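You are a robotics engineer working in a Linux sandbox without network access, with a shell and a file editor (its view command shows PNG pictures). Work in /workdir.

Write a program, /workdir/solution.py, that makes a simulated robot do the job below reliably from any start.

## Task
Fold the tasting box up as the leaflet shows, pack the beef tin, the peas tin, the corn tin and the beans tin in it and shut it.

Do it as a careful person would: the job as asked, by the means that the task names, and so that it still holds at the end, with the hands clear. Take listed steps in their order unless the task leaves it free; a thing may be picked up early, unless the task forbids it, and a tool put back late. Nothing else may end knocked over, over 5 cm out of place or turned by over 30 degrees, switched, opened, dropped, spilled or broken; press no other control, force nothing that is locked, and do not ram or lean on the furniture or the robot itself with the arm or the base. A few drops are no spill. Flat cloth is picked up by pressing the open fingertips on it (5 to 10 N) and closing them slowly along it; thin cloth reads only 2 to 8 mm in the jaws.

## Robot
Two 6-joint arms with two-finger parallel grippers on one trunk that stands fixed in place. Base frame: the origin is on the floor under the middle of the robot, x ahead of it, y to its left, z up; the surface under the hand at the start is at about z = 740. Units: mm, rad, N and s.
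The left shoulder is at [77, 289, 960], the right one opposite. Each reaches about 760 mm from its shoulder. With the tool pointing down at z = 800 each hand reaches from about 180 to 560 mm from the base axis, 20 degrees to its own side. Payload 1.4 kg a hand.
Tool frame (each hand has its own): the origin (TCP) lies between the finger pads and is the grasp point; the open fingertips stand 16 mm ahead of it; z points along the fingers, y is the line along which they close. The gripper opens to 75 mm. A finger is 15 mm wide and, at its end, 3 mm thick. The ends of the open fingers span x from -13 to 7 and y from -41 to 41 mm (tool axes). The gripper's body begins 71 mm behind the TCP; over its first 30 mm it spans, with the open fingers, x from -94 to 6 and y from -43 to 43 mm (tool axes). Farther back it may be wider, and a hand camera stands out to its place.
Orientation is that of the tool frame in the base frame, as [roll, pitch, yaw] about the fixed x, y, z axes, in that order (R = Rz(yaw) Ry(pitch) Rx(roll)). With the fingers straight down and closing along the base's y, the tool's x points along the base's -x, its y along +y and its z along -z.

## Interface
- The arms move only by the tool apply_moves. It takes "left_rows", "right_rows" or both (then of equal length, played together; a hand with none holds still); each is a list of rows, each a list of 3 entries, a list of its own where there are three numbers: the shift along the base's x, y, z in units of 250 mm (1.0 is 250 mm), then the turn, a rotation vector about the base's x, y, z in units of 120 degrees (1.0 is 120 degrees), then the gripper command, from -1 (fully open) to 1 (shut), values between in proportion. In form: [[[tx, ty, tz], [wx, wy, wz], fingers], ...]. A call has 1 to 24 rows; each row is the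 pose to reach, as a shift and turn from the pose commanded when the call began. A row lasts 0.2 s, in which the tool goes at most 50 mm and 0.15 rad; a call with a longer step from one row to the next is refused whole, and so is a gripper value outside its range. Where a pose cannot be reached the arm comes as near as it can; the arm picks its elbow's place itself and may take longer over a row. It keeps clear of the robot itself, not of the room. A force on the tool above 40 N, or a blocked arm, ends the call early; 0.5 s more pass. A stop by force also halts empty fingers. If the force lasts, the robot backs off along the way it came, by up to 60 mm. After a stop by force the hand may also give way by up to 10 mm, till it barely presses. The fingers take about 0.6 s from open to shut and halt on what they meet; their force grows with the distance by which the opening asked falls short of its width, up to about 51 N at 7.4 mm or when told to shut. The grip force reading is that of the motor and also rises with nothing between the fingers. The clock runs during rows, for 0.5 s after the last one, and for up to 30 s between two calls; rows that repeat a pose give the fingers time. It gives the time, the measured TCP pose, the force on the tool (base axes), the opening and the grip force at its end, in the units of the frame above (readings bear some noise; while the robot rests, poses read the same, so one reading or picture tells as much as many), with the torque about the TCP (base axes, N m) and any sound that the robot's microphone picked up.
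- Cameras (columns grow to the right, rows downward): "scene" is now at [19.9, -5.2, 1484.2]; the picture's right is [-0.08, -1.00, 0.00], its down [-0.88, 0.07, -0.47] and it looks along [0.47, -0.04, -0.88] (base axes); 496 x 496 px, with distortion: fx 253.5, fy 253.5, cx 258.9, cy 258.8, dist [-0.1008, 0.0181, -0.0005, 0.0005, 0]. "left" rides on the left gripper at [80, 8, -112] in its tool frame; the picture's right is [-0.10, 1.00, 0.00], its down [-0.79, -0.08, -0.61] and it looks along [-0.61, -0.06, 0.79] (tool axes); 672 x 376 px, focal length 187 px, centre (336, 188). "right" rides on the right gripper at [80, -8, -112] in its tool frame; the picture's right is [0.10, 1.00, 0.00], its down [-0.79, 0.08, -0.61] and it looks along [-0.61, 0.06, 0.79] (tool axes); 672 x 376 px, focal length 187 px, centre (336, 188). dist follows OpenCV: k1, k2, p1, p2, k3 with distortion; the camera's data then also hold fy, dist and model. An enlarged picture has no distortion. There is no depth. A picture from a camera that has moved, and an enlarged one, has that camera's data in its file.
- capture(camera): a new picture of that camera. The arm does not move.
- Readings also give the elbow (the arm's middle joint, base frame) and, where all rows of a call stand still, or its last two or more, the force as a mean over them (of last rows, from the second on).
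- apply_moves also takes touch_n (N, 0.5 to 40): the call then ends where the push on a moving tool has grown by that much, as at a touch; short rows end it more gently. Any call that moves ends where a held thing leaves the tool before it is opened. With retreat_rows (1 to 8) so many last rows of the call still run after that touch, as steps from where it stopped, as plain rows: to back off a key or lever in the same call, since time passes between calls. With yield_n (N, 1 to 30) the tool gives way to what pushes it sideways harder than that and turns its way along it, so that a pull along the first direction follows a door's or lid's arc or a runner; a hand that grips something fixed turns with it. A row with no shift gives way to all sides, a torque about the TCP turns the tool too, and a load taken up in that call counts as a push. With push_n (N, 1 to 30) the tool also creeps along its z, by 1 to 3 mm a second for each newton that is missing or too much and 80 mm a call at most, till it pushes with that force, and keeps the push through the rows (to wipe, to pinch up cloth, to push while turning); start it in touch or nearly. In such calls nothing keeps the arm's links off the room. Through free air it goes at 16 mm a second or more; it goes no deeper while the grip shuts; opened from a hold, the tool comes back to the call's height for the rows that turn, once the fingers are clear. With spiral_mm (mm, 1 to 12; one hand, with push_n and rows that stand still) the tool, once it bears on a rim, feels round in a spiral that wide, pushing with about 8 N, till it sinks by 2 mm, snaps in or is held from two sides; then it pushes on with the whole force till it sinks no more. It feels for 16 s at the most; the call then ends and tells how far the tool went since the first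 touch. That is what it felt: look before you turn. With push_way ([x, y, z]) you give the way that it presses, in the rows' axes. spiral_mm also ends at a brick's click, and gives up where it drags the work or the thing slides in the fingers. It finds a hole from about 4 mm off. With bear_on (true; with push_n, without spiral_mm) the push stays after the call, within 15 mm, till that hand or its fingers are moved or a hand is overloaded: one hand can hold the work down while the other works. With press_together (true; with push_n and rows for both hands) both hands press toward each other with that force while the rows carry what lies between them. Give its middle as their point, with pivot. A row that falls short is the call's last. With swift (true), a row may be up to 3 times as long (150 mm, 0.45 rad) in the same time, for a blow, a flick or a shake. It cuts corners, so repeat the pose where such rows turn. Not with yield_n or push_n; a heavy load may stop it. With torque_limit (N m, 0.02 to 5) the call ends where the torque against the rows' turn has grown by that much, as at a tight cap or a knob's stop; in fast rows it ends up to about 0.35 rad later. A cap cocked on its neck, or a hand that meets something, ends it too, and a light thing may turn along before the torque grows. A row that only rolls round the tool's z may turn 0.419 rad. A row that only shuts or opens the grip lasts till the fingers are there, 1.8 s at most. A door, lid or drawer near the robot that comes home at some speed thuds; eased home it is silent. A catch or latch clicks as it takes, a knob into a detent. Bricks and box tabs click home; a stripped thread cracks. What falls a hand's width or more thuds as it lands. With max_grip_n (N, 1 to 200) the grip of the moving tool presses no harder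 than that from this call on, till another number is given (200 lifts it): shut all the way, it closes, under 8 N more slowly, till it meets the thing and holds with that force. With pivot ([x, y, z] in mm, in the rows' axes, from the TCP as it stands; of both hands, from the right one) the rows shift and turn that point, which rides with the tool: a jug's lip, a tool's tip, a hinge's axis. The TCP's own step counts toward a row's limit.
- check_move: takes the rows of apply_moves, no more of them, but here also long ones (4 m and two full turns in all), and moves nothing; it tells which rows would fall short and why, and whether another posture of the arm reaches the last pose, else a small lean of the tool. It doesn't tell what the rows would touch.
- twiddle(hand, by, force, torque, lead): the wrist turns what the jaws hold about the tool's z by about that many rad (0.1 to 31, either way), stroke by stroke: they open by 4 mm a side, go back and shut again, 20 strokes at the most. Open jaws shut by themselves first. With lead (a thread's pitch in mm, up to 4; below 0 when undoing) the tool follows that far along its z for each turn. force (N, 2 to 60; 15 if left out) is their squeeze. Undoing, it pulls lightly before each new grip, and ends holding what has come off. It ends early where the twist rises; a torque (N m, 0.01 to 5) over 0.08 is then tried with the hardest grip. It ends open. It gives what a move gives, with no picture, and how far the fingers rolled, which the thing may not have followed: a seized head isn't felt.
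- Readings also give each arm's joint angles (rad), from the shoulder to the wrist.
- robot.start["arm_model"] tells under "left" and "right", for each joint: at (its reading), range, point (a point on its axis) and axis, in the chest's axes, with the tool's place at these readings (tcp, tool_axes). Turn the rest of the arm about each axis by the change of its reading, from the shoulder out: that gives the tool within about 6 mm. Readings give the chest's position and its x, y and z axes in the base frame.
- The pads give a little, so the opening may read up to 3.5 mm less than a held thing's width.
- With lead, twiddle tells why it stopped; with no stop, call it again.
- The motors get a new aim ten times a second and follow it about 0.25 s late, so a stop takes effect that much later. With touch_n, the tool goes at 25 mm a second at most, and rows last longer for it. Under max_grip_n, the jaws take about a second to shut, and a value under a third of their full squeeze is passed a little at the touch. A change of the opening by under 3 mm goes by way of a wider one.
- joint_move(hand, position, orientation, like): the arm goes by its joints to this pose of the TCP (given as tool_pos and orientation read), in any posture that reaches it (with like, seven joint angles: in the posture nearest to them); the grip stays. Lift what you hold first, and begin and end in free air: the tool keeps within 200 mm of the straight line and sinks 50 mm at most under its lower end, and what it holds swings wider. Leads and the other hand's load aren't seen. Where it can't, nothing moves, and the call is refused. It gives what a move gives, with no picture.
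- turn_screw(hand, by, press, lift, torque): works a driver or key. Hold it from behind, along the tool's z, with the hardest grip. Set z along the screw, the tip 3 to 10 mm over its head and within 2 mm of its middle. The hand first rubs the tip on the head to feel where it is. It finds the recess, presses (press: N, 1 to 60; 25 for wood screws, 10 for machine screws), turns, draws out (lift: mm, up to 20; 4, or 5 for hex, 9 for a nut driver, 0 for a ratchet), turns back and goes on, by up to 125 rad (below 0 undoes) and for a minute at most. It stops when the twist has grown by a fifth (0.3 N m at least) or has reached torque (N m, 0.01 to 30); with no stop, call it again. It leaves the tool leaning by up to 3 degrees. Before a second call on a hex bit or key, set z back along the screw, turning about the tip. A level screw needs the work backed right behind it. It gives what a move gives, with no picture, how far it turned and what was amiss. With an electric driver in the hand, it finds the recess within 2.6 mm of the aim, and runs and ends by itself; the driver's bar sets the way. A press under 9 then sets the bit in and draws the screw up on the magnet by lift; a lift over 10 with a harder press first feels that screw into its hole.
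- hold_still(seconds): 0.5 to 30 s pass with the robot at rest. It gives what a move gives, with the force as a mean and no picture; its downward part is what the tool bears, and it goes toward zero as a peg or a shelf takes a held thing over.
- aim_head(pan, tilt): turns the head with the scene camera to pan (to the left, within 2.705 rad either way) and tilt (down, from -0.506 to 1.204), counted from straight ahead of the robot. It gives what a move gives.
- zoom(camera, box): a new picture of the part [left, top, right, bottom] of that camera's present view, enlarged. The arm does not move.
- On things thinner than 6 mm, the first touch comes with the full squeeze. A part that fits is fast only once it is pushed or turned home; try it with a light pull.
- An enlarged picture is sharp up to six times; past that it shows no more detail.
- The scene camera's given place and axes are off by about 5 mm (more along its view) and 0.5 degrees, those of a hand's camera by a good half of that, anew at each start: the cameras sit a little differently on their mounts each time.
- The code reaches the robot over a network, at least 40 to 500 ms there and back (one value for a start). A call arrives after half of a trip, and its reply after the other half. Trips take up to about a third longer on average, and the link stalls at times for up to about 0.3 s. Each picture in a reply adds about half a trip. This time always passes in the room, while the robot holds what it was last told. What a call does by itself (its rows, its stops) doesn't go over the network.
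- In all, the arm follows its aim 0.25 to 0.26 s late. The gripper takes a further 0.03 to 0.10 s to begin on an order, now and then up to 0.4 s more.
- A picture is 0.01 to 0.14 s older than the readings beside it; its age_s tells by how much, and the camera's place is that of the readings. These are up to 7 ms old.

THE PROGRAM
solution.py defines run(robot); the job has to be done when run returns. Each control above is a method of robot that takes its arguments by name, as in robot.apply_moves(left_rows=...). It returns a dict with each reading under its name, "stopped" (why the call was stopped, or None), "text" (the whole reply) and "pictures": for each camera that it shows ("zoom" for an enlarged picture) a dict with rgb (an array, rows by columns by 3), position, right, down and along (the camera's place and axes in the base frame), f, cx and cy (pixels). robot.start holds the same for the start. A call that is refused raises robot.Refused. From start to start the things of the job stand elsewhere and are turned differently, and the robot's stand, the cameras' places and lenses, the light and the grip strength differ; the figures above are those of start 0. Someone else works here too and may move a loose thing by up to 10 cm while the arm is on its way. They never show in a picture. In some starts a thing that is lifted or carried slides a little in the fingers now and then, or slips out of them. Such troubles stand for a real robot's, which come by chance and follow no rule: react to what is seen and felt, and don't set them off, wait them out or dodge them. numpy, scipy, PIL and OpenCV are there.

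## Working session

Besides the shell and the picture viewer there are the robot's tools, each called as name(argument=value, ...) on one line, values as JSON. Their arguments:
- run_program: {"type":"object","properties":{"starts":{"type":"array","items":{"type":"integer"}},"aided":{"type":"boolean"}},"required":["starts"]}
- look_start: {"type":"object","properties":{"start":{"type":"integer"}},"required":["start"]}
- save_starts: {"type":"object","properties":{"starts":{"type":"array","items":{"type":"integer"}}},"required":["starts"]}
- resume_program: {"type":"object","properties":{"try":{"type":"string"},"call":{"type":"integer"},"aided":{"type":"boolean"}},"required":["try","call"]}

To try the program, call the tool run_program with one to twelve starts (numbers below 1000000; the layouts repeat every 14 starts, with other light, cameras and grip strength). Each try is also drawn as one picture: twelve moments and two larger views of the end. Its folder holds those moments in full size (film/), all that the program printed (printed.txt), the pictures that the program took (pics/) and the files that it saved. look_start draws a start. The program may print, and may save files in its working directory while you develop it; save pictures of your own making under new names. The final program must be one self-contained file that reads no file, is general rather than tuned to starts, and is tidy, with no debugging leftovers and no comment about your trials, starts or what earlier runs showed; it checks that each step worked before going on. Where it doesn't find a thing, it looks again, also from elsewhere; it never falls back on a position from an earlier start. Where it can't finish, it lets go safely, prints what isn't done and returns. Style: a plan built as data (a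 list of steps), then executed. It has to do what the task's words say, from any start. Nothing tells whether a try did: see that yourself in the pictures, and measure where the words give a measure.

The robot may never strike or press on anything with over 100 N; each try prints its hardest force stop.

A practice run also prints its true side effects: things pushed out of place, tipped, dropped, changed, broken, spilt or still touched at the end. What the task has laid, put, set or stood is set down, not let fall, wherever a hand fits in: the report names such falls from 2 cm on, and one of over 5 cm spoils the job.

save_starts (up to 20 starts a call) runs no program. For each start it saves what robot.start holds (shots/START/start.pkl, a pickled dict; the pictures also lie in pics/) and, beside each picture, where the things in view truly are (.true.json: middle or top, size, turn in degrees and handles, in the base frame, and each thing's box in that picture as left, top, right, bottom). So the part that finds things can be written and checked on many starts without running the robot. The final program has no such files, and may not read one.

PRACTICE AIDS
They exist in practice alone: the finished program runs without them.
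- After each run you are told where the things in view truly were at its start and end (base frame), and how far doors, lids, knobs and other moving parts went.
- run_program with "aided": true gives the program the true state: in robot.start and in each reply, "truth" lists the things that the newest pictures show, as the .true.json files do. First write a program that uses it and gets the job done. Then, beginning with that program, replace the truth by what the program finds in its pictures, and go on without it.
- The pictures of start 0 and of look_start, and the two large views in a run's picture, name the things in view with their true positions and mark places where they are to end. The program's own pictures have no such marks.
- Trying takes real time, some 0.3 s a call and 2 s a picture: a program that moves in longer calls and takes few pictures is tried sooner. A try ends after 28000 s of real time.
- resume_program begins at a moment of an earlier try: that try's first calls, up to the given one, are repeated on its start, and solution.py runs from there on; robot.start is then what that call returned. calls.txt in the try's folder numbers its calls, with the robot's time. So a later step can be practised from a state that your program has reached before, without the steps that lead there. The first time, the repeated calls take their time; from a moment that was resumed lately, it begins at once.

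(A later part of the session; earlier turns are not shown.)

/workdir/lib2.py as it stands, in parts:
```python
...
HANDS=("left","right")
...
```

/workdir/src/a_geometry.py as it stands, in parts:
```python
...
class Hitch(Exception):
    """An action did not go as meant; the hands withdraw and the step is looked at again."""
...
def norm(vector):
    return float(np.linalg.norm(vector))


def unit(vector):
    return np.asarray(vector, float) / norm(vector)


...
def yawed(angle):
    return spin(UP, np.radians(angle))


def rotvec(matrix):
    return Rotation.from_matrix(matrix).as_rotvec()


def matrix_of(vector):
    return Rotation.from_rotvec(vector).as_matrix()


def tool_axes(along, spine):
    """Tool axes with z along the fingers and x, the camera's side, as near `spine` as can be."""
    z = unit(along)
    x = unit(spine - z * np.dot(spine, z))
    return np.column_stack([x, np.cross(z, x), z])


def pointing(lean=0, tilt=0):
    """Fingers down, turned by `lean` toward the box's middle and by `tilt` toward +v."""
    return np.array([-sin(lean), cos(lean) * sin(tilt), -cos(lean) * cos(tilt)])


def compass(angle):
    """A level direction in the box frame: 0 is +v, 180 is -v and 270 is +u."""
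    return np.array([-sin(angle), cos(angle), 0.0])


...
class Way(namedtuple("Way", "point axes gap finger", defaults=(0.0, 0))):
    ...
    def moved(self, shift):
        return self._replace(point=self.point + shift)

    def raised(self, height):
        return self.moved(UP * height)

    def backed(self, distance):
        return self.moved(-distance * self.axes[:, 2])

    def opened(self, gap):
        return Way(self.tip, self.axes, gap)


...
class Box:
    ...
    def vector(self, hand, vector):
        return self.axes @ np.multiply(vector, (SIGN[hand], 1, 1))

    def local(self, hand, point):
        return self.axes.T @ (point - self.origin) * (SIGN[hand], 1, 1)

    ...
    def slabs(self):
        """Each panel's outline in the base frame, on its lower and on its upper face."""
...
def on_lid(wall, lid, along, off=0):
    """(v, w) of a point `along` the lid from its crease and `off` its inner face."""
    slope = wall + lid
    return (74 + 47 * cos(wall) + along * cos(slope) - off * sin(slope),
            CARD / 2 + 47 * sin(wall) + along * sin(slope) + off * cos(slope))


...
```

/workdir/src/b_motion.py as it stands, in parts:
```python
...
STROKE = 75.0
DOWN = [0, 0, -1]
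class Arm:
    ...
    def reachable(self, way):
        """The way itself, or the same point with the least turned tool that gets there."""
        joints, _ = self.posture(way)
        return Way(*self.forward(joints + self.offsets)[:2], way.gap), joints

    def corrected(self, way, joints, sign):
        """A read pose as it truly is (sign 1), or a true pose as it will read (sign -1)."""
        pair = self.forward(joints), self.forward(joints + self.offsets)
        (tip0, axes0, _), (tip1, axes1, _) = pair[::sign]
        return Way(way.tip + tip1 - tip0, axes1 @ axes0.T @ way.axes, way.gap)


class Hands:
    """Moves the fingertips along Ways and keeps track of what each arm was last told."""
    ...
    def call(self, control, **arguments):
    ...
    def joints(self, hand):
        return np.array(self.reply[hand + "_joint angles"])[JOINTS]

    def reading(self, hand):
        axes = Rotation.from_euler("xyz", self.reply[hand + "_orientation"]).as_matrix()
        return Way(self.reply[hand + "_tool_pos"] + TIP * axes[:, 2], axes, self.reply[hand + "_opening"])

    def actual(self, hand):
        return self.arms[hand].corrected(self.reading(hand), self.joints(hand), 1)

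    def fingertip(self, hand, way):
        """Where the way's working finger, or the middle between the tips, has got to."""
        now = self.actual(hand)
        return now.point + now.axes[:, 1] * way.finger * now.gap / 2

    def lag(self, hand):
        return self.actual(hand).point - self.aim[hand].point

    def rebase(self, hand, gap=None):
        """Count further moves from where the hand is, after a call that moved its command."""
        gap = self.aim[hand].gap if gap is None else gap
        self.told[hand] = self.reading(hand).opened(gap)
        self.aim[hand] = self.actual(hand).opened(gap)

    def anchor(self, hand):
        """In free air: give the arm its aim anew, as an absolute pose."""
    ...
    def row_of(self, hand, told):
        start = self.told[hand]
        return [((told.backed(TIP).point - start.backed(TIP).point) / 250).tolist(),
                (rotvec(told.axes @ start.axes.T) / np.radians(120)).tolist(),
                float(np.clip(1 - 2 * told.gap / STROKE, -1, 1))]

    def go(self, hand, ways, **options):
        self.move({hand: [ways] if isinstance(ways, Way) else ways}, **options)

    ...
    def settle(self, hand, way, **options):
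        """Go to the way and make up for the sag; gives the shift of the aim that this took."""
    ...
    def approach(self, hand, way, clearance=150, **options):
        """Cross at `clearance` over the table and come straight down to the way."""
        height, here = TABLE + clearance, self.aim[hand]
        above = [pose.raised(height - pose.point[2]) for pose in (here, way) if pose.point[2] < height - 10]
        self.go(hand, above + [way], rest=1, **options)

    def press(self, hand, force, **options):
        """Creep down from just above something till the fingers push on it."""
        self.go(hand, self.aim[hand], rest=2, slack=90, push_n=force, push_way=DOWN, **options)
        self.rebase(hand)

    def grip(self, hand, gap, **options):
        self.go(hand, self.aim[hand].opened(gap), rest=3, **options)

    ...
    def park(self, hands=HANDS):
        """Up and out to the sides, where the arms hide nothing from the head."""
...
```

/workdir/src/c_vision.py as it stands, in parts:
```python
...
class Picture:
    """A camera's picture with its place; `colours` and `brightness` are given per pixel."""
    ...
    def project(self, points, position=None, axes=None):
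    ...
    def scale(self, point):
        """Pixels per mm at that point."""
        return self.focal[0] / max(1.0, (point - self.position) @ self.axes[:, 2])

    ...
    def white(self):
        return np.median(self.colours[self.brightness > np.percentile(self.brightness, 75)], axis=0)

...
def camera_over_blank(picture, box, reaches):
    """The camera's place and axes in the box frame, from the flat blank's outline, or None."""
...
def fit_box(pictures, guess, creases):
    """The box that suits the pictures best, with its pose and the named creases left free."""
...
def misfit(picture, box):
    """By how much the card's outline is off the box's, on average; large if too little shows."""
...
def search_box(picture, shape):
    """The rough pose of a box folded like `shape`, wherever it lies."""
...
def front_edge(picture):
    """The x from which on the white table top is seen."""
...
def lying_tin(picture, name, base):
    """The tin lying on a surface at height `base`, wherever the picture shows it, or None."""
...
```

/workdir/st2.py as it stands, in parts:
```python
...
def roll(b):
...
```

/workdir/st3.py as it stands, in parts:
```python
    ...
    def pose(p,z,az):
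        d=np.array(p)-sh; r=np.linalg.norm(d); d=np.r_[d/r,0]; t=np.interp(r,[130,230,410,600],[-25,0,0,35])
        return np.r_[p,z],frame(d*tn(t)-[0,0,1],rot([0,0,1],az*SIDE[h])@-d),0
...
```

```bash
cd /workdir && cat > src/d_job.py <<'E'
# ---------------------------------------------------------------- what the robot knows

# Balls that cover the hand and wrist: middle in the tool frame, counted from the tip, and radius.
HAND_BALLS = [((-10, 25, -20), 30), ((-10, -25, -20), 30), ((-35, 0, -65), 65), ((-45, 0, -110), 75),
              ((85, 0, -140), 40), ((30, 0, -160), 35), ((-44, 0, -180), 55), ((-44, 0, -250), 85)]
# Poses from which a hand's camera sees the blank: tip, lean, tilt and the camera's side.
SURVEY = [((120, 0, 100), 20, 0, 180), ((50, -10, 60), 22, 0, 180), ((0, -70, 80), 0, 0, 130),
          ((90, 45, 60), 0, 0, 180), ((110, 120, 60), 21, 12, 180), ((30, 120, 130), 20, 20, 270),
          ((30, 50, 120), 20, 45, 270), ((40, 0, 60), 0, 0, 270), ((10, -90, 80), 22, -15, 270),
          ((20, -60, 70), 25, 15, 270), ((20, -130, 60), 0, 18, 260), ((90, -100, 60), 25, 15, 300),
          ((30, -20, 70), 25, 5, 215), ((230, -60, 70), 0, 0, 230), ((250, 20, 80), 0, 0, 275)]


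class Eyes:
    """Takes pictures and puts them where the cameras truly are."""

    def __init__(self, hands):
        self.hands, self.whites = hands, {}
        self.head_turn, self.head_shift = np.eye(3), np.zeros(3)
        hands.call("aim_head", pan=0.0, tilt=1.1)
        self.overview = self.capture("scene")

    def capture(self, camera):
        return self.placed(camera, self.hands.call("capture", camera=camera)["pictures"][camera])

    def zoom(self, points, margin):
        """The head's enlarged picture of the part of the table round these points."""
        pixels = self.overview.project(points.reshape(-1, 3))
        low, high = pixels.min(axis=0), pixels.max(axis=0)
        half = (high - low).max() / 2 + margin * self.overview.scale(points.reshape(-1, 3).mean(axis=0))
        size = self.overview.brightness.shape[0]
        half = int(np.clip(half, size / 12, size / 2))
        left, top = np.clip((low + high) / 2 - half, 0, size - 2 * half).astype(int).tolist()
        reply = self.hands.call("zoom", camera="scene", box=[left, top, left + 2 * half, top + 2 * half])
        return self.placed("scene", reply["pictures"]["zoom"])

    def placed(self, camera, shot):
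        picture = Picture(shot)
        picture.colours -= self.whites.setdefault(camera, picture.white())
        if camera == "scene":
            picture.position = self.head_turn @ picture.position + self.head_shift
            picture.axes = self.head_turn @ picture.axes
            self.hide_arms(picture)
        else:
            read = self.hands.reading(camera)
            picture.fixing = read.axes.T @ (picture.position - read.point), read.axes.T @ picture.axes
            picture.joints, picture.read = self.hands.joints(camera), read
            picture.position, picture.axes = self.hand_camera(camera, picture)
        return picture

    def hand_camera(self, hand, picture):
        arm = self.hands.arms[hand]
        tool, turn = arm.corrected(picture.read, picture.joints, 1), matrix_of(arm.mount[3:])
        return (tool.point + tool.axes @ (turn @ picture.fixing[0] + arm.mount[:3]),
                tool.axes @ turn @ picture.fixing[1])

    def hide_arms(self, picture):
        for hand in HANDS:
            tool = self.hands.actual(hand)
            balls = [(tool.point + tool.axes @ middle, radius) for middle, radius in HAND_BALLS]
            balls += [(middle, 65) for middle in np.linspace(balls[-1][0], self.hands.reply[hand + "_elbow"], 7)]
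            for middle, radius in balls:
                cv2.circle(picture.clear, picture.project(middle).astype(int).tolist(),
                           int(radius * picture.scale(middle)), 0, -1)

    def calibrate(self, box, head_view, views):
        """Find the joint offsets, camera mounts and head's place that make all views of the
        flat blank agree. Gives the blank's pose and how many views of each hand were used."""
        arms = self.hands.arms
        priors = np.tile(np.r_[[0.02] * 6, [2.5] * 3, [0.005] * 3], 2)

        def adopt(values):
            for hand, part in zip(HANDS, np.split(values[3:] * priors, 2)):
                arms[hand].offsets, arms[hand].mount = part[:6], part[6:]
            return Box(*(box.pose + values[:3]))

        def gap(blank, seen, position, axes, lever):
            turn = blank.axes @ seen[1] @ axes.T
            return np.r_[blank.origin + blank.axes @ seen[0] + turn @ lever - position - lever, 150 * rotvec(turn)]

        def residuals(values):
            blank = adopt(values)
            gaps = [gap(blank, head_seen, head_view.position, head_view.axes, np.zeros(3)) / [6, 6, 8, 1.3, 1.3, 1.3]]
            for hand, picture, seen in sights:
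                position, axes = self.hand_camera(hand, picture)
                gaps.append(gap(blank, seen, position, axes, picture.read.point - position) / 1.4)
            return np.concatenate(gaps + [values[3:]])

        head_seen = camera_over_blank(head_view, box, (8, 4, 3))
        if head_seen is None:
            raise Hitch("the blank's outline is not clear from the head")
        values, blank = np.zeros(27), box
        for reaches in ((28, 16, 8, 4, 3), (8, 4, 3)):
            sights = []
            for hand, picture in views:
                picture.position, picture.axes = self.hand_camera(hand, picture)
                if (seen := camera_over_blank(picture, blank, reaches)) is not None:
                    sights.append((hand, picture, seen))
            values = least_squares(residuals, values, loss="soft_l1", f_scale=2, max_nfev=15).x
            blank = adopt(values)
        turn = blank.axes @ head_seen[1] @ head_view.axes.T
        shift = blank.origin + blank.axes @ head_seen[0] - turn @ head_view.position
        self.head_turn, self.head_shift = turn @ self.head_turn, turn @ self.head_shift + shift
        self.overview = self.capture("scene")
        return blank, min(sum(sight[0] == hand for sight in sights) for hand in HANDS)


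class Job:
    """The hands, the eyes and what was last seen."""

    def __init__(self, robot):
        self.hands = Hands(robot)
        self.hands.park()
        self.eyes = Eyes(self.hands)
        self.edge = front_edge(self.eyes.overview)
        self.box = search_box(self.eyes.overview, Box(400, 0, 0))
        self.tins, self.notes = {}, {}

    def box_pictures(self, box):
        corners = np.concatenate([slab.reshape(-1, 3) for slab in box.slabs().values()])
        pictures = [self.eyes.zoom(corners, 35)]
        for picture in pictures:
            front = picture.project(np.array([(x, y, TABLE) for x in (60, self.edge + 5) for y in (-400, 400)]))
            cv2.fillConvexPoly(picture.clear, cv2.convexHull(front.astype(np.int32)), 0)
        return pictures

    def see_box(self, creases=()):
        """Measure the box's pose and the named creases; search for it if it is not where it was."""
        guess = self.box
        for _ in range(3):
            pictures = self.box_pictures(guess)
            box = fit_box(pictures, guess, list(creases))
            if misfit(pictures[0], box) < 2:
                self.box = box
                return box
            guess = search_box(self.eyes.capture("scene"), self.box)
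        raise Hitch("the box is not seen in the shape it should have")

    def tin_pictures(self, name):
        """Pictures in which to look for a tin, the likeliest first."""
        if name in self.tins:
            yield self.eyes.zoom(self.tins[name].centre, 110)
        for y in (250, -200):
            yield self.eyes.zoom(np.array([450.0, y, TABLE]), 300)
        for hand in HANDS:
            self.hands.approach(hand, Box(330, 0, 0).way(hand, (260, 0, 150), pointing(), NEAR))
            picture = self.eyes.capture(hand)
            self.hands.park()
            yield picture

    def see_tin(self, name):
        for picture in self.tin_pictures(name):
            if (tin := lying_tin(picture, name, TABLE)) is not None:
                self.tins[name] = tin
                return tin
        raise Hitch(f"the {name} is not to be seen")


E
cat > src/e_skills.py <<'E'
# ---------------------------------------------------------------- getting ready

SHOULDER = {hand: np.array([77.0, -SIGN[hand] * 289]) for hand in HANDS}


def take_bearings(job):
    """Look at the flat blank from many poses of each hand, to learn where the hands truly are."""
    hands, eyes = job.hands, job.eyes
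    box, views = job.see_box(), []
    stand = Box(400, box.pose[1] / 2, 0)
    for hand in HANDS:
        for index, (point, lean, tilt, side) in enumerate(SURVEY):
            way = stand.way(hand, point, pointing(lean, tilt), compass(side), STROKE)
            hands.go(hand, way if index else [way.raised(50), way], rest=2, slack=50)
            views.append((hand, eyes.capture(hand)))
        hands.park()
    head_view = job.box_pictures(box)[0]
    if misfit(head_view, box) > 2:
        raise Hitch("the blank has been moved")
    job.box, used = eyes.calibrate(box, head_view, views)
    for hand in HANDS:
        hands.rebase(hand)
        hands.anchor(hand)
    job.notes["views used"] = used


def slide(hands, hand, start, goal, force=6):
    """Press the fingertips on something at `start` and draw it over the table to `goal`."""
    hands.settle(hand, start.raised(14), step=20)
    hands.press(hand, force)
    here = hands.aim[hand]
    wanted = here.point + (goal.point - start.point)
    aim = goal._replace(point=wanted)
    for _ in range(5):
        hands.go(hand, aim, step=10, rest=1, slack=90, push_n=force, push_way=DOWN)
        miss = (wanted - hands.actual(hand).point) * (1, 1, 0)
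        if norm(miss) < 4:
            break
        aim = aim.moved(miss)
    slackened = aim.moved(hands.lag(hand) * (0.8, 0.8, 0))
    hands.go(hand, [slackened, slackened.raised(60)], slack=90)
    hands.rebase(hand)


def distance_to_path(points, a, b):
    """How far each of the points lies from each segment from `a` to one of `b`."""
    run = b - a
    share = np.clip((points - a) @ run.T / ((run ** 2).sum(axis=1) + 1e-6), 0, 1)
    return np.linalg.norm(points[:, None] - a - share[..., None] * run, axis=2)


def outline_points(box):
    corners = np.concatenate([slab[0, :, :2] for slab in box.slabs().values()])
    hull = cv2.convexHull(np.float32(corners))[:, 0]
    return np.concatenate([np.linspace(a, b, 12) for a, b in zip(hull, np.roll(hull, -1, axis=0))])


def side_of(job, name):
    return "left" if job.tins[name].centre[1] > job.box.pose[1] else "right"


def awkwardness(job, name, places):
    """For each place of a tin, how far it is from being out of the way and easy to grasp."""
    hand = side_of(job, name)
    reach = np.linalg.norm(places - SHOULDER[hand], axis=1)
    others = np.array([tin.centre[:2] for other, tin in job.tins.items() if other != name])

    def nearest(points):
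        return np.linalg.norm(places[:, None] - points, axis=2).min(axis=1)

    wants = [reach - 235, 440 - reach, -SIGN[hand] * places[:, 1] - 215, 440 - np.abs(places[:, 1]),
             places[:, 0] - job.edge - 30, nearest(others) - 90, nearest(outline_points(job.box)) - 45]
    return -np.min(wants, axis=0)


def tin_errands(job):
    """For each tin that lies awkwardly: the cost of sliding it, its name and a better place."""
    errands = []
    places = np.mgrid[250:520:10, -420:430:10].reshape(2, -1).T.astype(float)
    for name, tin in job.tins.items():
        start = tin.centre[:2]
        if awkwardness(job, name, start[None])[0] > 0:
            others = np.array([other.centre[:2] for other in job.tins.values() if other is not tin])
            cost = np.linalg.norm(places - start, axis=1) + 20 * np.maximum(awkwardness(job, name, places) + 22, 0)
            for points, room in ((others, 80), (outline_points(job.box), 45)):
                room = min(room, np.linalg.norm(points - start, axis=1).min())
                cost += 20 * np.maximum(room - distance_to_path(points, start, places).min(axis=0), 0)
            errands.append((cost.min(), name, places[cost.argmin()]))
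    return sorted(errands)


def fingertip_over(hand, place, swing):
    """The shut fingertip on top of a tin, slanted as the distance from the shoulder asks."""
    outward = np.r_[place - SHOULDER[hand], 0]
    slant = np.interp(norm(outward), (130, 240, 400, 600), (-25, 0, 0, 35))
    return Way(np.r_[place, TABLE + TIN[2]],
               tool_axes(unit(outward) * sin(slant) - UP * cos(slant), yawed(SIGN[hand] * swing) @ -outward))


def move_tin_aside(job):
    """Slide the most easily moved of the awkwardly lying tins to a better place."""
    hands = job.hands
    _, name, place = tin_errands(job)[0]
    hand = side_of(job, name)
    for swing in (0, 45, 90, -45):
        start, goal = fingertip_over(hand, job.tins[name].centre[:2], swing), fingertip_over(hand, place, swing)
        if hands.in_reach(hand, [start.raised(70), start, goal]):
            break
    hands.approach(hand, start.raised(40), clearance=90)
    seen = lying_tin(job.eyes.capture(hand), name, TABLE)
    if seen is not None:
        job.tins[name] = seen
        if norm(seen.centre[:2] - start.point[:2]) > 25:
            raise Hitch(f"the {name} has been moved")
        start = fingertip_over(hand, seen.centre[:2], swing)
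    slide(hands, hand, start, goal, force=4)
    job.tins[name] = job.tins[name]._replace(centre=np.r_[place, TABLE + TIN[2] / 2])


def slide_box(job, x):
    """Slide the box, by its floor, to lie straight before the robot at x."""
    box = job.box
    goal = Box(x, 0, box.pose[2] - np.clip(box.pose[2], -40, 40), box.angles)
    hand = "left" if box.pose[1] > 0 else "right"
    start, end = (frame.way(hand, (25, -10, CARD), pointing(12), yawed(-box.pose[2] * SIGN[hand] / 2) @ compass(245), 60)
                  for frame in (box, goal))
    start, end = (way._replace(axes=tool_axes(way.axes[:, 0] * 0 + along, way.axes[:, 0]))
                  for way in (start, end) for along in [-sin(12) * unit(way.axes[:, 0] * (1, 1, 0)) - cos(12) * UP])
    job.hands.approach(hand, start.raised(70))
    slide(job.hands, hand, start, end)
    job.box = goal


# ---------------------------------------------------------------- folding

def hold_down(job, hand, point, along=pointing(22), spine=NEAR, force=20):
    """Pin the box to the table with shut fingertips, and see where it lies now."""
    before = job.box
    way = before.way(hand, (*point, CARD + 12), along, spine)
    job.hands.approach(hand, way.raised(45))
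    job.hands.go(hand, way, step=15, rest=1)
    job.hands.press(hand, force, bear_on=True)
    if norm(job.see_box().pose - before.pose) > 12:
        raise Hitch("the box has been moved")
    return job.box


def fold_flap(job, hand, crease, hinge, length, v, tilt, overfold):
    """Work a pad under the edge of a flap that lies on the table, raise the flap and press it
    over to `overfold`, from where it springs back to upright."""
    hands, edge, radius = job.hands, hinge + length, 0.72 * length

    def pad(u, w, gap=38):
        return job.box.way(hand, (u, v, w), pointing(21, tilt), NEAR, gap, finger=(1, 0, 0))

    def pad_now():
        u, _, w = job.box.local(hand, hands.fingertip(hand, pad(0, 0)))
        return u, np.degrees(np.arctan2(w - CARD / 2, u - hinge)) % 360

    def caught_edge():
        hands.go(hand, [pad(edge + 9, 8), pad(edge + 9, -2)], step=8)
        hands.go(hand, pad(edge - 64, -2), step=6, slack=90, push_n=4, push_way=DOWN)
        for w in np.linspace(0.2, 0.72, 5) * length:
            hands.go(hand, pad(edge - 64, w + 1), step=3, slack=90)
            if hands.lag(hand) @ job.box.vector(hand, (1, 0, 0)) < 18:
                return False
        return True

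    hands.approach(hand, pad(edge + 12, 14))
    if job.box[crease] > 40:
        hands.go(hand, pad(hinge + radius * cos(35) + 5, radius * sin(35)), step=10)
    else:
        for _ in range(5):
            if caught_edge():
                break
            hands.go(hand, pad(edge + 10, 40))
            hands.anchor(hand)
            job.see_box([crease])
        else:
            raise Hitch(f"the {crease} keeps slipping off the finger")
    for angle, gap in ((90, 38), (120, 28), (138, 20)):
        u, w = hinge + radius * cos(angle) - 20 * sin(angle), CARD / 2 + radius * sin(angle) + 4 * cos(angle)
        hands.go(hand, pad(u, w, gap), step=8, slack=90)
    for _ in range(20):
        u_now, angle = pad_now()
        if angle > overfold - 0.7:
            break
        u += np.clip(0.5 * (hinge + radius * cos(angle + 5) - u_now), -3, 3)
        w -= min(2.5, 0.5 + 1.2 * radius * np.radians(overfold - angle))
        hands.go(hand, pad(u, w, 20), step=4, slack=90)
    job.notes[crease] = angle
    hands.go(hand, [pad(hinge + (radius + 3) * cos(a), (radius + 3) * sin(a), 20) for a in (140, 115, 90, 70)]
             + [pad(hinge + 25, 80, 20)])


def overfold_for(job, crease, first, rest):
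    """How far to press a flap: `first`, or after a try that left it short of `rest`, so much farther."""
    if crease in job.notes and job.box[crease] > 60:
        return job.notes[crease] + rest - job.box[crease]
    return first


def fold_side(job, hand):
    overfold = overfold_for(job, hand + " side", 149, 85)
    hold_down(job, OTHER[hand], (30, -15))
    fold_flap(job, hand, hand + " side", 86.5, 47, 0, 0, overfold)


def fold_wing(job, hand):
    overfold = overfold_for(job, hand + " wing", 173, 94)
    hold_down(job, OTHER[hand], (28, 190), pointing(22, 12))
    fold_flap(job, hand, hand + " wing", 82, 38, 190, 12, overfold)


def round_corner(end, angle, radius=42):
    """A point on an ear that is folded in by `angle`, at the front (end -1) or back (1) corner."""
    return 87 - radius * sin(angle), end * (70.7 + radius * cos(angle)), 22


def fold_front_ear(job, hand):
    hands, box = job.hands, hold_down(job, OTHER[hand], (25, -15))

    def tip(angle, lean, radius=42):
        along = pointing(lean, np.interp(angle, (10, 70), (0, 22)))
        return box.way(hand, round_corner(-1, angle, radius), along, compass(305))

    hands.approach(hand, tip(-50, 30, 46).backed(80))
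    hands.go(hand, tip(-50, 30, 46), step=25)
    hands.go(hand, [tip(*stage) for stage in ((-20, 30), (10, 30), (40, 26), (65, 22), (90, 18), (115, 12), (132, 8))],
             step=15, rest=1)
    hands.go(hand, [tip(angle, 15) for angle in (105, 75, 45)] + [tip(45, 15).moved(box.vector(hand, (35, 0, 80)))])


def fold_back_ear(job, hand):
    """Sweep the ear in with the inner finger, then squeeze it against the side between the jaws."""
    hands, box = job.hands, hold_down(job, OTHER[hand], (25, -15))

    def inner(angle, lean, gap, radius=42):
        return box.way(hand, round_corner(1, angle, radius), pointing(lean), compass(175), gap, finger=(-1, 0, 0))

    def astride(v, gap):
        return box.way(hand, (88.5, v, 20), pointing(), NEAR, gap, finger=(1, 0, 0))

    hands.approach(hand, inner(-55, 28, 20, 44).backed(80))
    hands.go(hand, inner(-55, 28, 20, 44), step=25)
    hands.go(hand, [inner(*stage) for stage in ((-20, 28, 20), (10, 26, 30), (40, 18, 50), (65, 8, 65),
                                                (90, 0, 60), (115, 0, 50))] + [astride(42, 30)], step=15)
    hands.go(hand, [astride(38, 18), astride(36, 7)], step=15, rest=3)
    hands.grip(hand, 50)
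    hands.go(hand, hands.aim[hand].raised(70))


def raise_front(job):
    """Work a pad under the long front flap and swing it up against the ears."""
    hands, hand = job.hands, "right"
    hold_down(job, "left", (35, -15))

    def pad(v, w, lean=0, gap=STROKE):
        return job.box.way(hand, (15, v, w), pointing(lean, 18), OUTWARD, gap, finger=(0, -1, 0))

    def swung(angle, radius, lean, gap):
        return pad(-74 - radius * cos(angle), CARD / 2 + radius * sin(angle), lean, gap)

    def push_in(depth):
        hands.go(hand, [pad(-180, 8), pad(-180, -2)], step=8)
        hands.go(hand, pad(-171.5 + depth, -2), step=6, slack=90, push_n=4, push_way=DOWN)

    def caught_edge():
        push_in(44)
        for w in range(8, 51, 6):
            hands.go(hand, pad(-127.5 + 1.5 * (97.5 - np.sqrt(97.5 ** 2 - w * w)), w), step=3, slack=90)
            if hands.lag(hand) @ job.box.axes[:, 1] > -12:
                return False
        return True

    hands.approach(hand, pad(-181, 14))
    for _ in range(5):
        caught = caught_edge()
        hands.go(hand, [pad(-161, 50), pad(-176, 45)])
        hands.anchor(hand)
        job.see_box(["wall top"])
        if caught:
            break
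    push_in(20)
    for stage in ((12, 77, 0, 75), (25, 77, 0, 75), (40, 77, 5, 65), (55, 77, 10, 55), (70, 77, 15, 45),
                  (85, 76, 20, 35), (100, 74, 25, 30), (112, 72, 25, 30)):
        hands.go(hand, swung(*stage), step=8, slack=60)
    hands.go(hand, [swung(angle, radius, 25, gap) for angle, radius, gap in (
        (90, 76, 30), (65, 76, 40), (45, 80, 50), (40, 115, 60), (55, 150, 60))])


def roll_front(job):
    """Roll the front flap over the ears, with the outer finger backing the wall, and squeeze it shut."""
    hands, hand = job.hands, "right"
    box = hold_down(job, "left", (35, -15))

    def inner(v, w, tilt=15, gap=0):
        return box.way(hand, (20, v, w), pointing(25, tilt), OUTWARD, gap, finger=(0, 1, 0))

    def swung(angle, radius=76):
        return inner(-74 - radius * cos(angle), CARD / 2 + radius * sin(angle))

    hands.approach(hand, inner(-155, 120))
    hands.go(hand, [swung(38, 90), swung(45)])
    for angle in (70, 90, 105):
        hands.go(hand, [swung(angle - 10), swung(angle)], step=10)
    for angle, tilt, outside in ((60, 15, 80), (80, 15, 80), (100, 15, 80), (115, 8, 76), (130, 8, 76), (145, 8, 76)):
        v = -69 + 34 * sin(angle)
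        hands.go(hand, inner(v, 48 + 34 * cos(angle), tilt, v + outside), step=8, rest=1)
    hands.go(hand, inner(-51, 16, -2, 28), step=5, rest=1)
    hands.go(hand, inner(-70, 16, -2), rest=4)
    hands.grip(hand, 30)
    hands.go(hand, hands.aim[hand].moved(box.vector(hand, (25, 0, 60))))
    hands.anchor(hand)
    hands.heard.clear()
    hands.go(hand, box.way(hand, (40, -69, 75), pointing(15), NEAR), rest=2)
    hands.settle(hand, box.way(hand, (40, -69, 60), pointing(15), NEAR))
    for force in (8, 14, 20):
        hands.press(hand, force)
    job.notes["clicks"] = " ".join(hands.heard).count("click")


def hold_tray(job):
    return hold_down(job, "left", (38, -22), pointing(25, 9), OUTWARD, 16)


def raise_back(job):
    """Take the lid lightly by a wing and swing it up against the back ears."""
    hands, hand = job.hands, "right"
    box = hold_tray(job)

    def on_wing(wall, tilt, gap=0, along=92):
        return box.way(hand, (81, *on_lid(wall, 0, along, 17)), pointing(0, tilt), NEAR, gap)

    wall = box["back wall"]
    start = on_wing(wall, 20 + wall / 2, 30, 94)
    hands.approach(hand, start.backed(70))
    sag = hands.settle(hand, start, step=20)
    hands.go(hand, start.opened(0).moved(sag), rest=5, max_grip_n=12)
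    for angle, tilt in ((25, 35), (50, 48), (70, 56), (82, 60), (92, 62)):
        if angle > wall + 10:
            hands.go(hand, [on_wing(angle - 10, tilt - 3).moved(sag), on_wing(angle, tilt).moved(sag)], step=15, rest=1)
    hands.go(hand, [on_wing(75, 55).moved(sag), on_wing(55, 45).moved(sag)], step=15)
    hands.grip(hand, 30, max_grip_n=200)
    hands.go(hand, hands.aim[hand].backed(70))


def fold_tuck(job):
    """Draw the lid up by a finger behind its end, pinch the tuck flap and twist it over."""
    hands, hand = job.hands, "right"
    box = hold_tray(job)
    slope = box["back wall"] + 0.75 * box["lid"]

    def hook(wall, along, tilt, gap, off=0):
        return box.way(hand, (30, *on_lid(wall, 0, along, off)), pointing(20, tilt), OUTWARD, gap, finger=(0, 1, 0))

    def pinch(wall, tilt, gap=0):
        v, w = on_lid(wall, 0, 134)
        return box.way(hand, (30, v - 12 * sin(tilt), w + 12 * cos(tilt)), pointing(20, tilt), OUTWARD, gap)

    start = hook(slope, 182, 22, STROKE, -22)
    hands.approach(hand, start.backed(70), clearance=190)
    hands.go(hand, start, rest=1)
    hands.go(hand, [hook(slope, 170, 22, STROKE, -10), hook(55, 162, 20, 70), hook(70, 155, 14, 55),
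                    hook(84, 148, 6, 36)], step=15, rest=1)
    sag = hands.settle(hand, pinch(84, 2, 24))
    hands.go(hand, pinch(84, 2).moved(sag), rest=4)
    for wall, tilt in ((75, 20), (62, 38), (50, 50), (42, 57), (38, 66), (34, 73)):
        hands.go(hand, pinch(wall, tilt).moved(sag), step=12, rest=1)
    hands.grip(hand, 70)
    clear = hands.aim[hand].backed(40)
    hands.go(hand, [clear, clear.moved(box.vector(hand, (0, 20, 50)))])


E
python3 - <<'E'
s=open('/workdir/src/e_skills.py').read()
a=s.index("    start, end = (frame.way(hand, (25, -10"); b=s.index("    job.hands.approach(hand, start.raised(70))\n    slide(job.hands")
s=s[:a]+"""    spine = compass(245 - SIGN[hand] * box.pose[2] / 2)
    start, end = (frame.way(hand, (20, -5, CARD), -sin(12) * spine - cos(12) * UP, spine, 60) for frame in (box, goal))
"""+s[b:]
open('/workdir/src/e_skills.py','w').write(s)
s=open('/workdir/src/b_motion.py').read()
s=s.replace('''    def go(self, hand, ways, **options):''','''    def in_reach(self, hand, ways):
        arm = self.arms[hand]
        rows = [self.row_of(hand, arm.corrected(*arm.reachable(way), -1)) for way in ways]
        return hand + " hand would fall short" not in self.call("check_move", **{hand + "_rows": rows})

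    def go(self, hand, ways, **options):''')
open('/workdir/src/b_motion.py','w').write(s)
E
```

```text
(no output)
```

```bash
cd /workdir && cut -c1-140 runs/059_start10/log.txt; cut -c1-140 runs/055_start10/log.txt | tail -n 32
```

```text
[451] start: r p[12,-45,59] e[0,0,0] F[1,-3,4] o40 | BW=90 LID=82 LF=97 WT=91 box[0 0 1] y-91 t0  
[456] alone: r p[11,-41,61] e[-2,4,1] F[1,-1,2] o40 | BW=87 LID=85 LF=91 WT=91 box[-1  4  1] y-92 t0  
[458] t10 None: r p[4,-30,66] e[-6,16,6] F[1,0,2] o40 | BW=86 LID=83 LF=92 WT=91 box[-5 15  1] y-92 t0  
[460] t0 None: r p[3,-28,69] e[-7,18,6] F[1,-1,2] o40 | BW=86 LID=83 LF=92 WT=91 box[-5 16  1] y-92 t0  
[462] t-10 None: r p[3,-27,69] e[-7,18,4] F[2,-1,1] o40 | BW=86 LID=84 LF=92 WT=91 box[-5 16  1] y-92 t0  
[464] t-20 None: r p[5,-25,71] e[-5,15,4] F[2,-2,1] o40 | BW=87 LID=86 LF=91 WT=91 box[-5 16  1] y-92 t0  
[466] t-22 None: r p[5,-26,65] e[-5,12,4] F[1,-3,2] o40 | BW=87 LID=89 LF=90 WT=91 box[-5 16  1] y-92 t0  
[468] t-22 None: r p[5,-26,62] e[-5,12,5] F[-2,-1,3] o40 | BW=87 LID=91 LF=88 WT=91 box[-5 16  1] y-92 t0  
[470] t-22 None: r p[6,-27,59] e[-4,11,4] F[-1,0,3] o40 | BW=87 LID=93 LF=87 WT=91 box[-5 16  1] y-92 t0  
[473] wait None: r p[6,-27,59] e[-4,11,4] F[1,-1,2] o40 | BW=87 LID=93 LF=87 WT=91 box[-5 16  1] y-92 t0  
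[475] up None: r p[6,-27,59] e[-4,12,1] F[-1,1,0] o40 | BW=87 LID=93 LF=87 WT=91 box[-5 16  1] y-92 t0  
[477] up None: r p[8,-30,63] e[-2,9,0] F[0,1,-2] o40 | BW=87 LID=93 LF=87 WT=91 box[-5 16  1] y-92 t0  
[479] up None: r p[7,-29,67] e[-3,9,0] F[-2,1,-2] o40 | BW=87 LID=93 LF=87 WT=91 box[-5 16  1] y-92 t0  
[481] up None: r p[7,-29,72] e[-3,9,-1] F[-1,0,-1] o40 | BW=87 LID=93 LF=87 WT=91 box[-5 16  1] y-92 t0  
[483] up None: r p[7,-29,82] e[-3,10,0] F[-1,0,-2] o40 | BW=87 LID=93 LF=87 WT=91 box[-5 16  1] y-92 t0  
[485] up None: r p[7,-29,103] e[-3,9,0] F[-1,1,-1] o40 | BW=87 LID=93 LF=87 WT=91 box[-5 16  1] y-92 t0  
[390] start: r p[29,197,135] e[0,0,0] F[1,1,4] o2 | BW=41 LID=4 LF=103 box[0 0 1] y-87 t0  
[391] t66: r p[28,207,120] e[1,1,3] F[4,2,4] o2 | BW=36 LID=4 LF=117 box[0 0 1] y-87 t0  
[392] t73: r p[28,214,109] e[1,1,2] F[5,1,4] o2 | BW=32 LID=3 LF=128 box[0 0 1] y-87 t0  
[393] open: r p[30,214,110] e[3,2,4] F[0,1,1] o70 | BW=28 LID=-1 LF=67 box[0 0 1] y-87 t0  
[396] rest: r p[41,197,167] e[1,1,0] F[0,0,-2] o70 | BW=28 LID=-1 LF=67 box[0 0 1] y-87 t0  
   ik right 2 [ 0.5  1.4  0.2  1.1  1.4 -1.1]
   ik right 3 [ 0.5  1.3  0.3  1.   1.4 -1.1]
   ik right 6 [ 0.5  1.3  0.3  1.   1.4 -1.1]
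[405] at: r p[11,272,95] e[2,-5,3] F[1,-1,1] o0 | BW=28 LBE=90 LLW=95 LID=-1 LF=67 RBE=90 RLW=91 box[0 0 1] y-87 t0  
[407] near: r p[14,235,106] e[5,-6,-3] F[-3,7,1] o0 | BW=34 LBE=90 LLW=95 LF=85 RBE=90 RLW=91 box[-2 -3  1] y-89 t0  
[409] th50: r p[10,179,154] e[2,-3,-2] F[0,2,-1] o0 | BW=54 LBE=90 LLW=95 LID=2 LF=71 RBE=90 RLW=91 box[-2 -3  1] y-88 t0  
[411] th65: r p[10,134,177] e[1,-3,-2] F[-4,5,0] o0 | BW=68 LBE=90 LLW=95 LID=4 LF=68 RBE=90 RLW=91 box[-2 -3  1] y-88 t0  
[413] th80: r p[10,92,191] e[1,-3,0] F[-3,4,1] o16 | BW=82 LBE=90 LLW=95 LID=6 LF=67 RBE=90 RLW=91 box[-2 -4  1] y-88 t0  
[415] th95: r p[11,54,190] e[3,-3,-1] F[-3,4,0] o30 | BW=90 LBE=90 LLW=95 LID=12 LF=67 RBE=90 RLW=91 box[-1 -7  1] y-89 t0  
[417] th110: r p[11,22,179] e[3,-4,-1] F[-3,4,1] o40 | BW=90 LBE=90 LLW=95 LID=27 LF=67 RBE=90 RLW=91 box[ 0 -9  1] y-90 t0  
[419] th125: r p[11,-10,157] e[2,-5,-1] F[-2,2,1] o40 | BW=90 LLW=95 LID=43 LF=67 RBE=90 RLW=91 box[  0 -10   1] y-91 t0  
[421] th140: r p[12,-35,129] e[3,-6,-1] F[-1,2,0] o40 | BW=90 LLW=95 LID=59 LF=67 RBE=90 RLW=91 box[  0 -10   1] y-91 t0  
[423] th152: r p[13,-50,103] e[4,-7,1] F[1,1,3] o40 | BW=90 LLW=95 LID=71 LF=67 RLW=91 box[  0 -10   1] y-91 t0  
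[425] behind: l p[-2,89,12] e[-2,-3,0] F[-2,-3,0] o0 r p[12,-50,103] e[4,-7,0] F[0,-1,2] o40 | BW=90 LBE=90 LID=71 LF=67 RBE=90 RLW=91 box[ 
[434] 156/72: r p[9,-58,94] e[3,-8,-1] F[-3,2,1] o40 | BW=90 LID=66 LF=67 box[0 0 1] y-91 t0  
[436] 157/88: r p[12,-48,90] e[6,-11,-1] F[2,-3,2] o40 | BW=90 LID=66 LF=82 box[0 0 1] y-91 t0  
[438] 157/88: r p[11,-43,90] e[5,-11,-2] F[3,-4,0] o40 | BW=90 LID=66 LF=92 box[0 0 1] y-91 t0  
[440] 158/104: r p[12,-43,82] e[6,-13,-2] F[0,-4,3] o40 | BW=90 LID=69 LF=96 box[0 0 1] y-91 t0  
[442] 158/104: r p[12,-38,84] e[6,-14,-3] F[3,-6,1] o40 | BW=90 LID=68 LF=106 box[0 0 1] y-91 t0  
[444] 158/104: r p[12,-40,83] e[6,-13,-2] F[1,-1,2] o40 | BW=90 LID=68 LF=104 box[0 0 1] y-91 t0  
[446] 164/104: r p[12,-43,69] e[6,-14,-2] F[0,-2,4] o40 | BW=90 LID=76 LF=100 box[0 0 1] y-91 t0  
[448] 164/104: r p[12,-43,68] e[6,-16,-4] F[3,-6,3] o40 | BW=90 LID=77 LF=100 box[0 0 1] y-91 t0  
[450] 168/100: r p[12,-45,59] e[6,-16,-3] F[1,-3,4] o40 | BW=90 LID=82 LF=97 box[0 0 1] y-91 t0  
```

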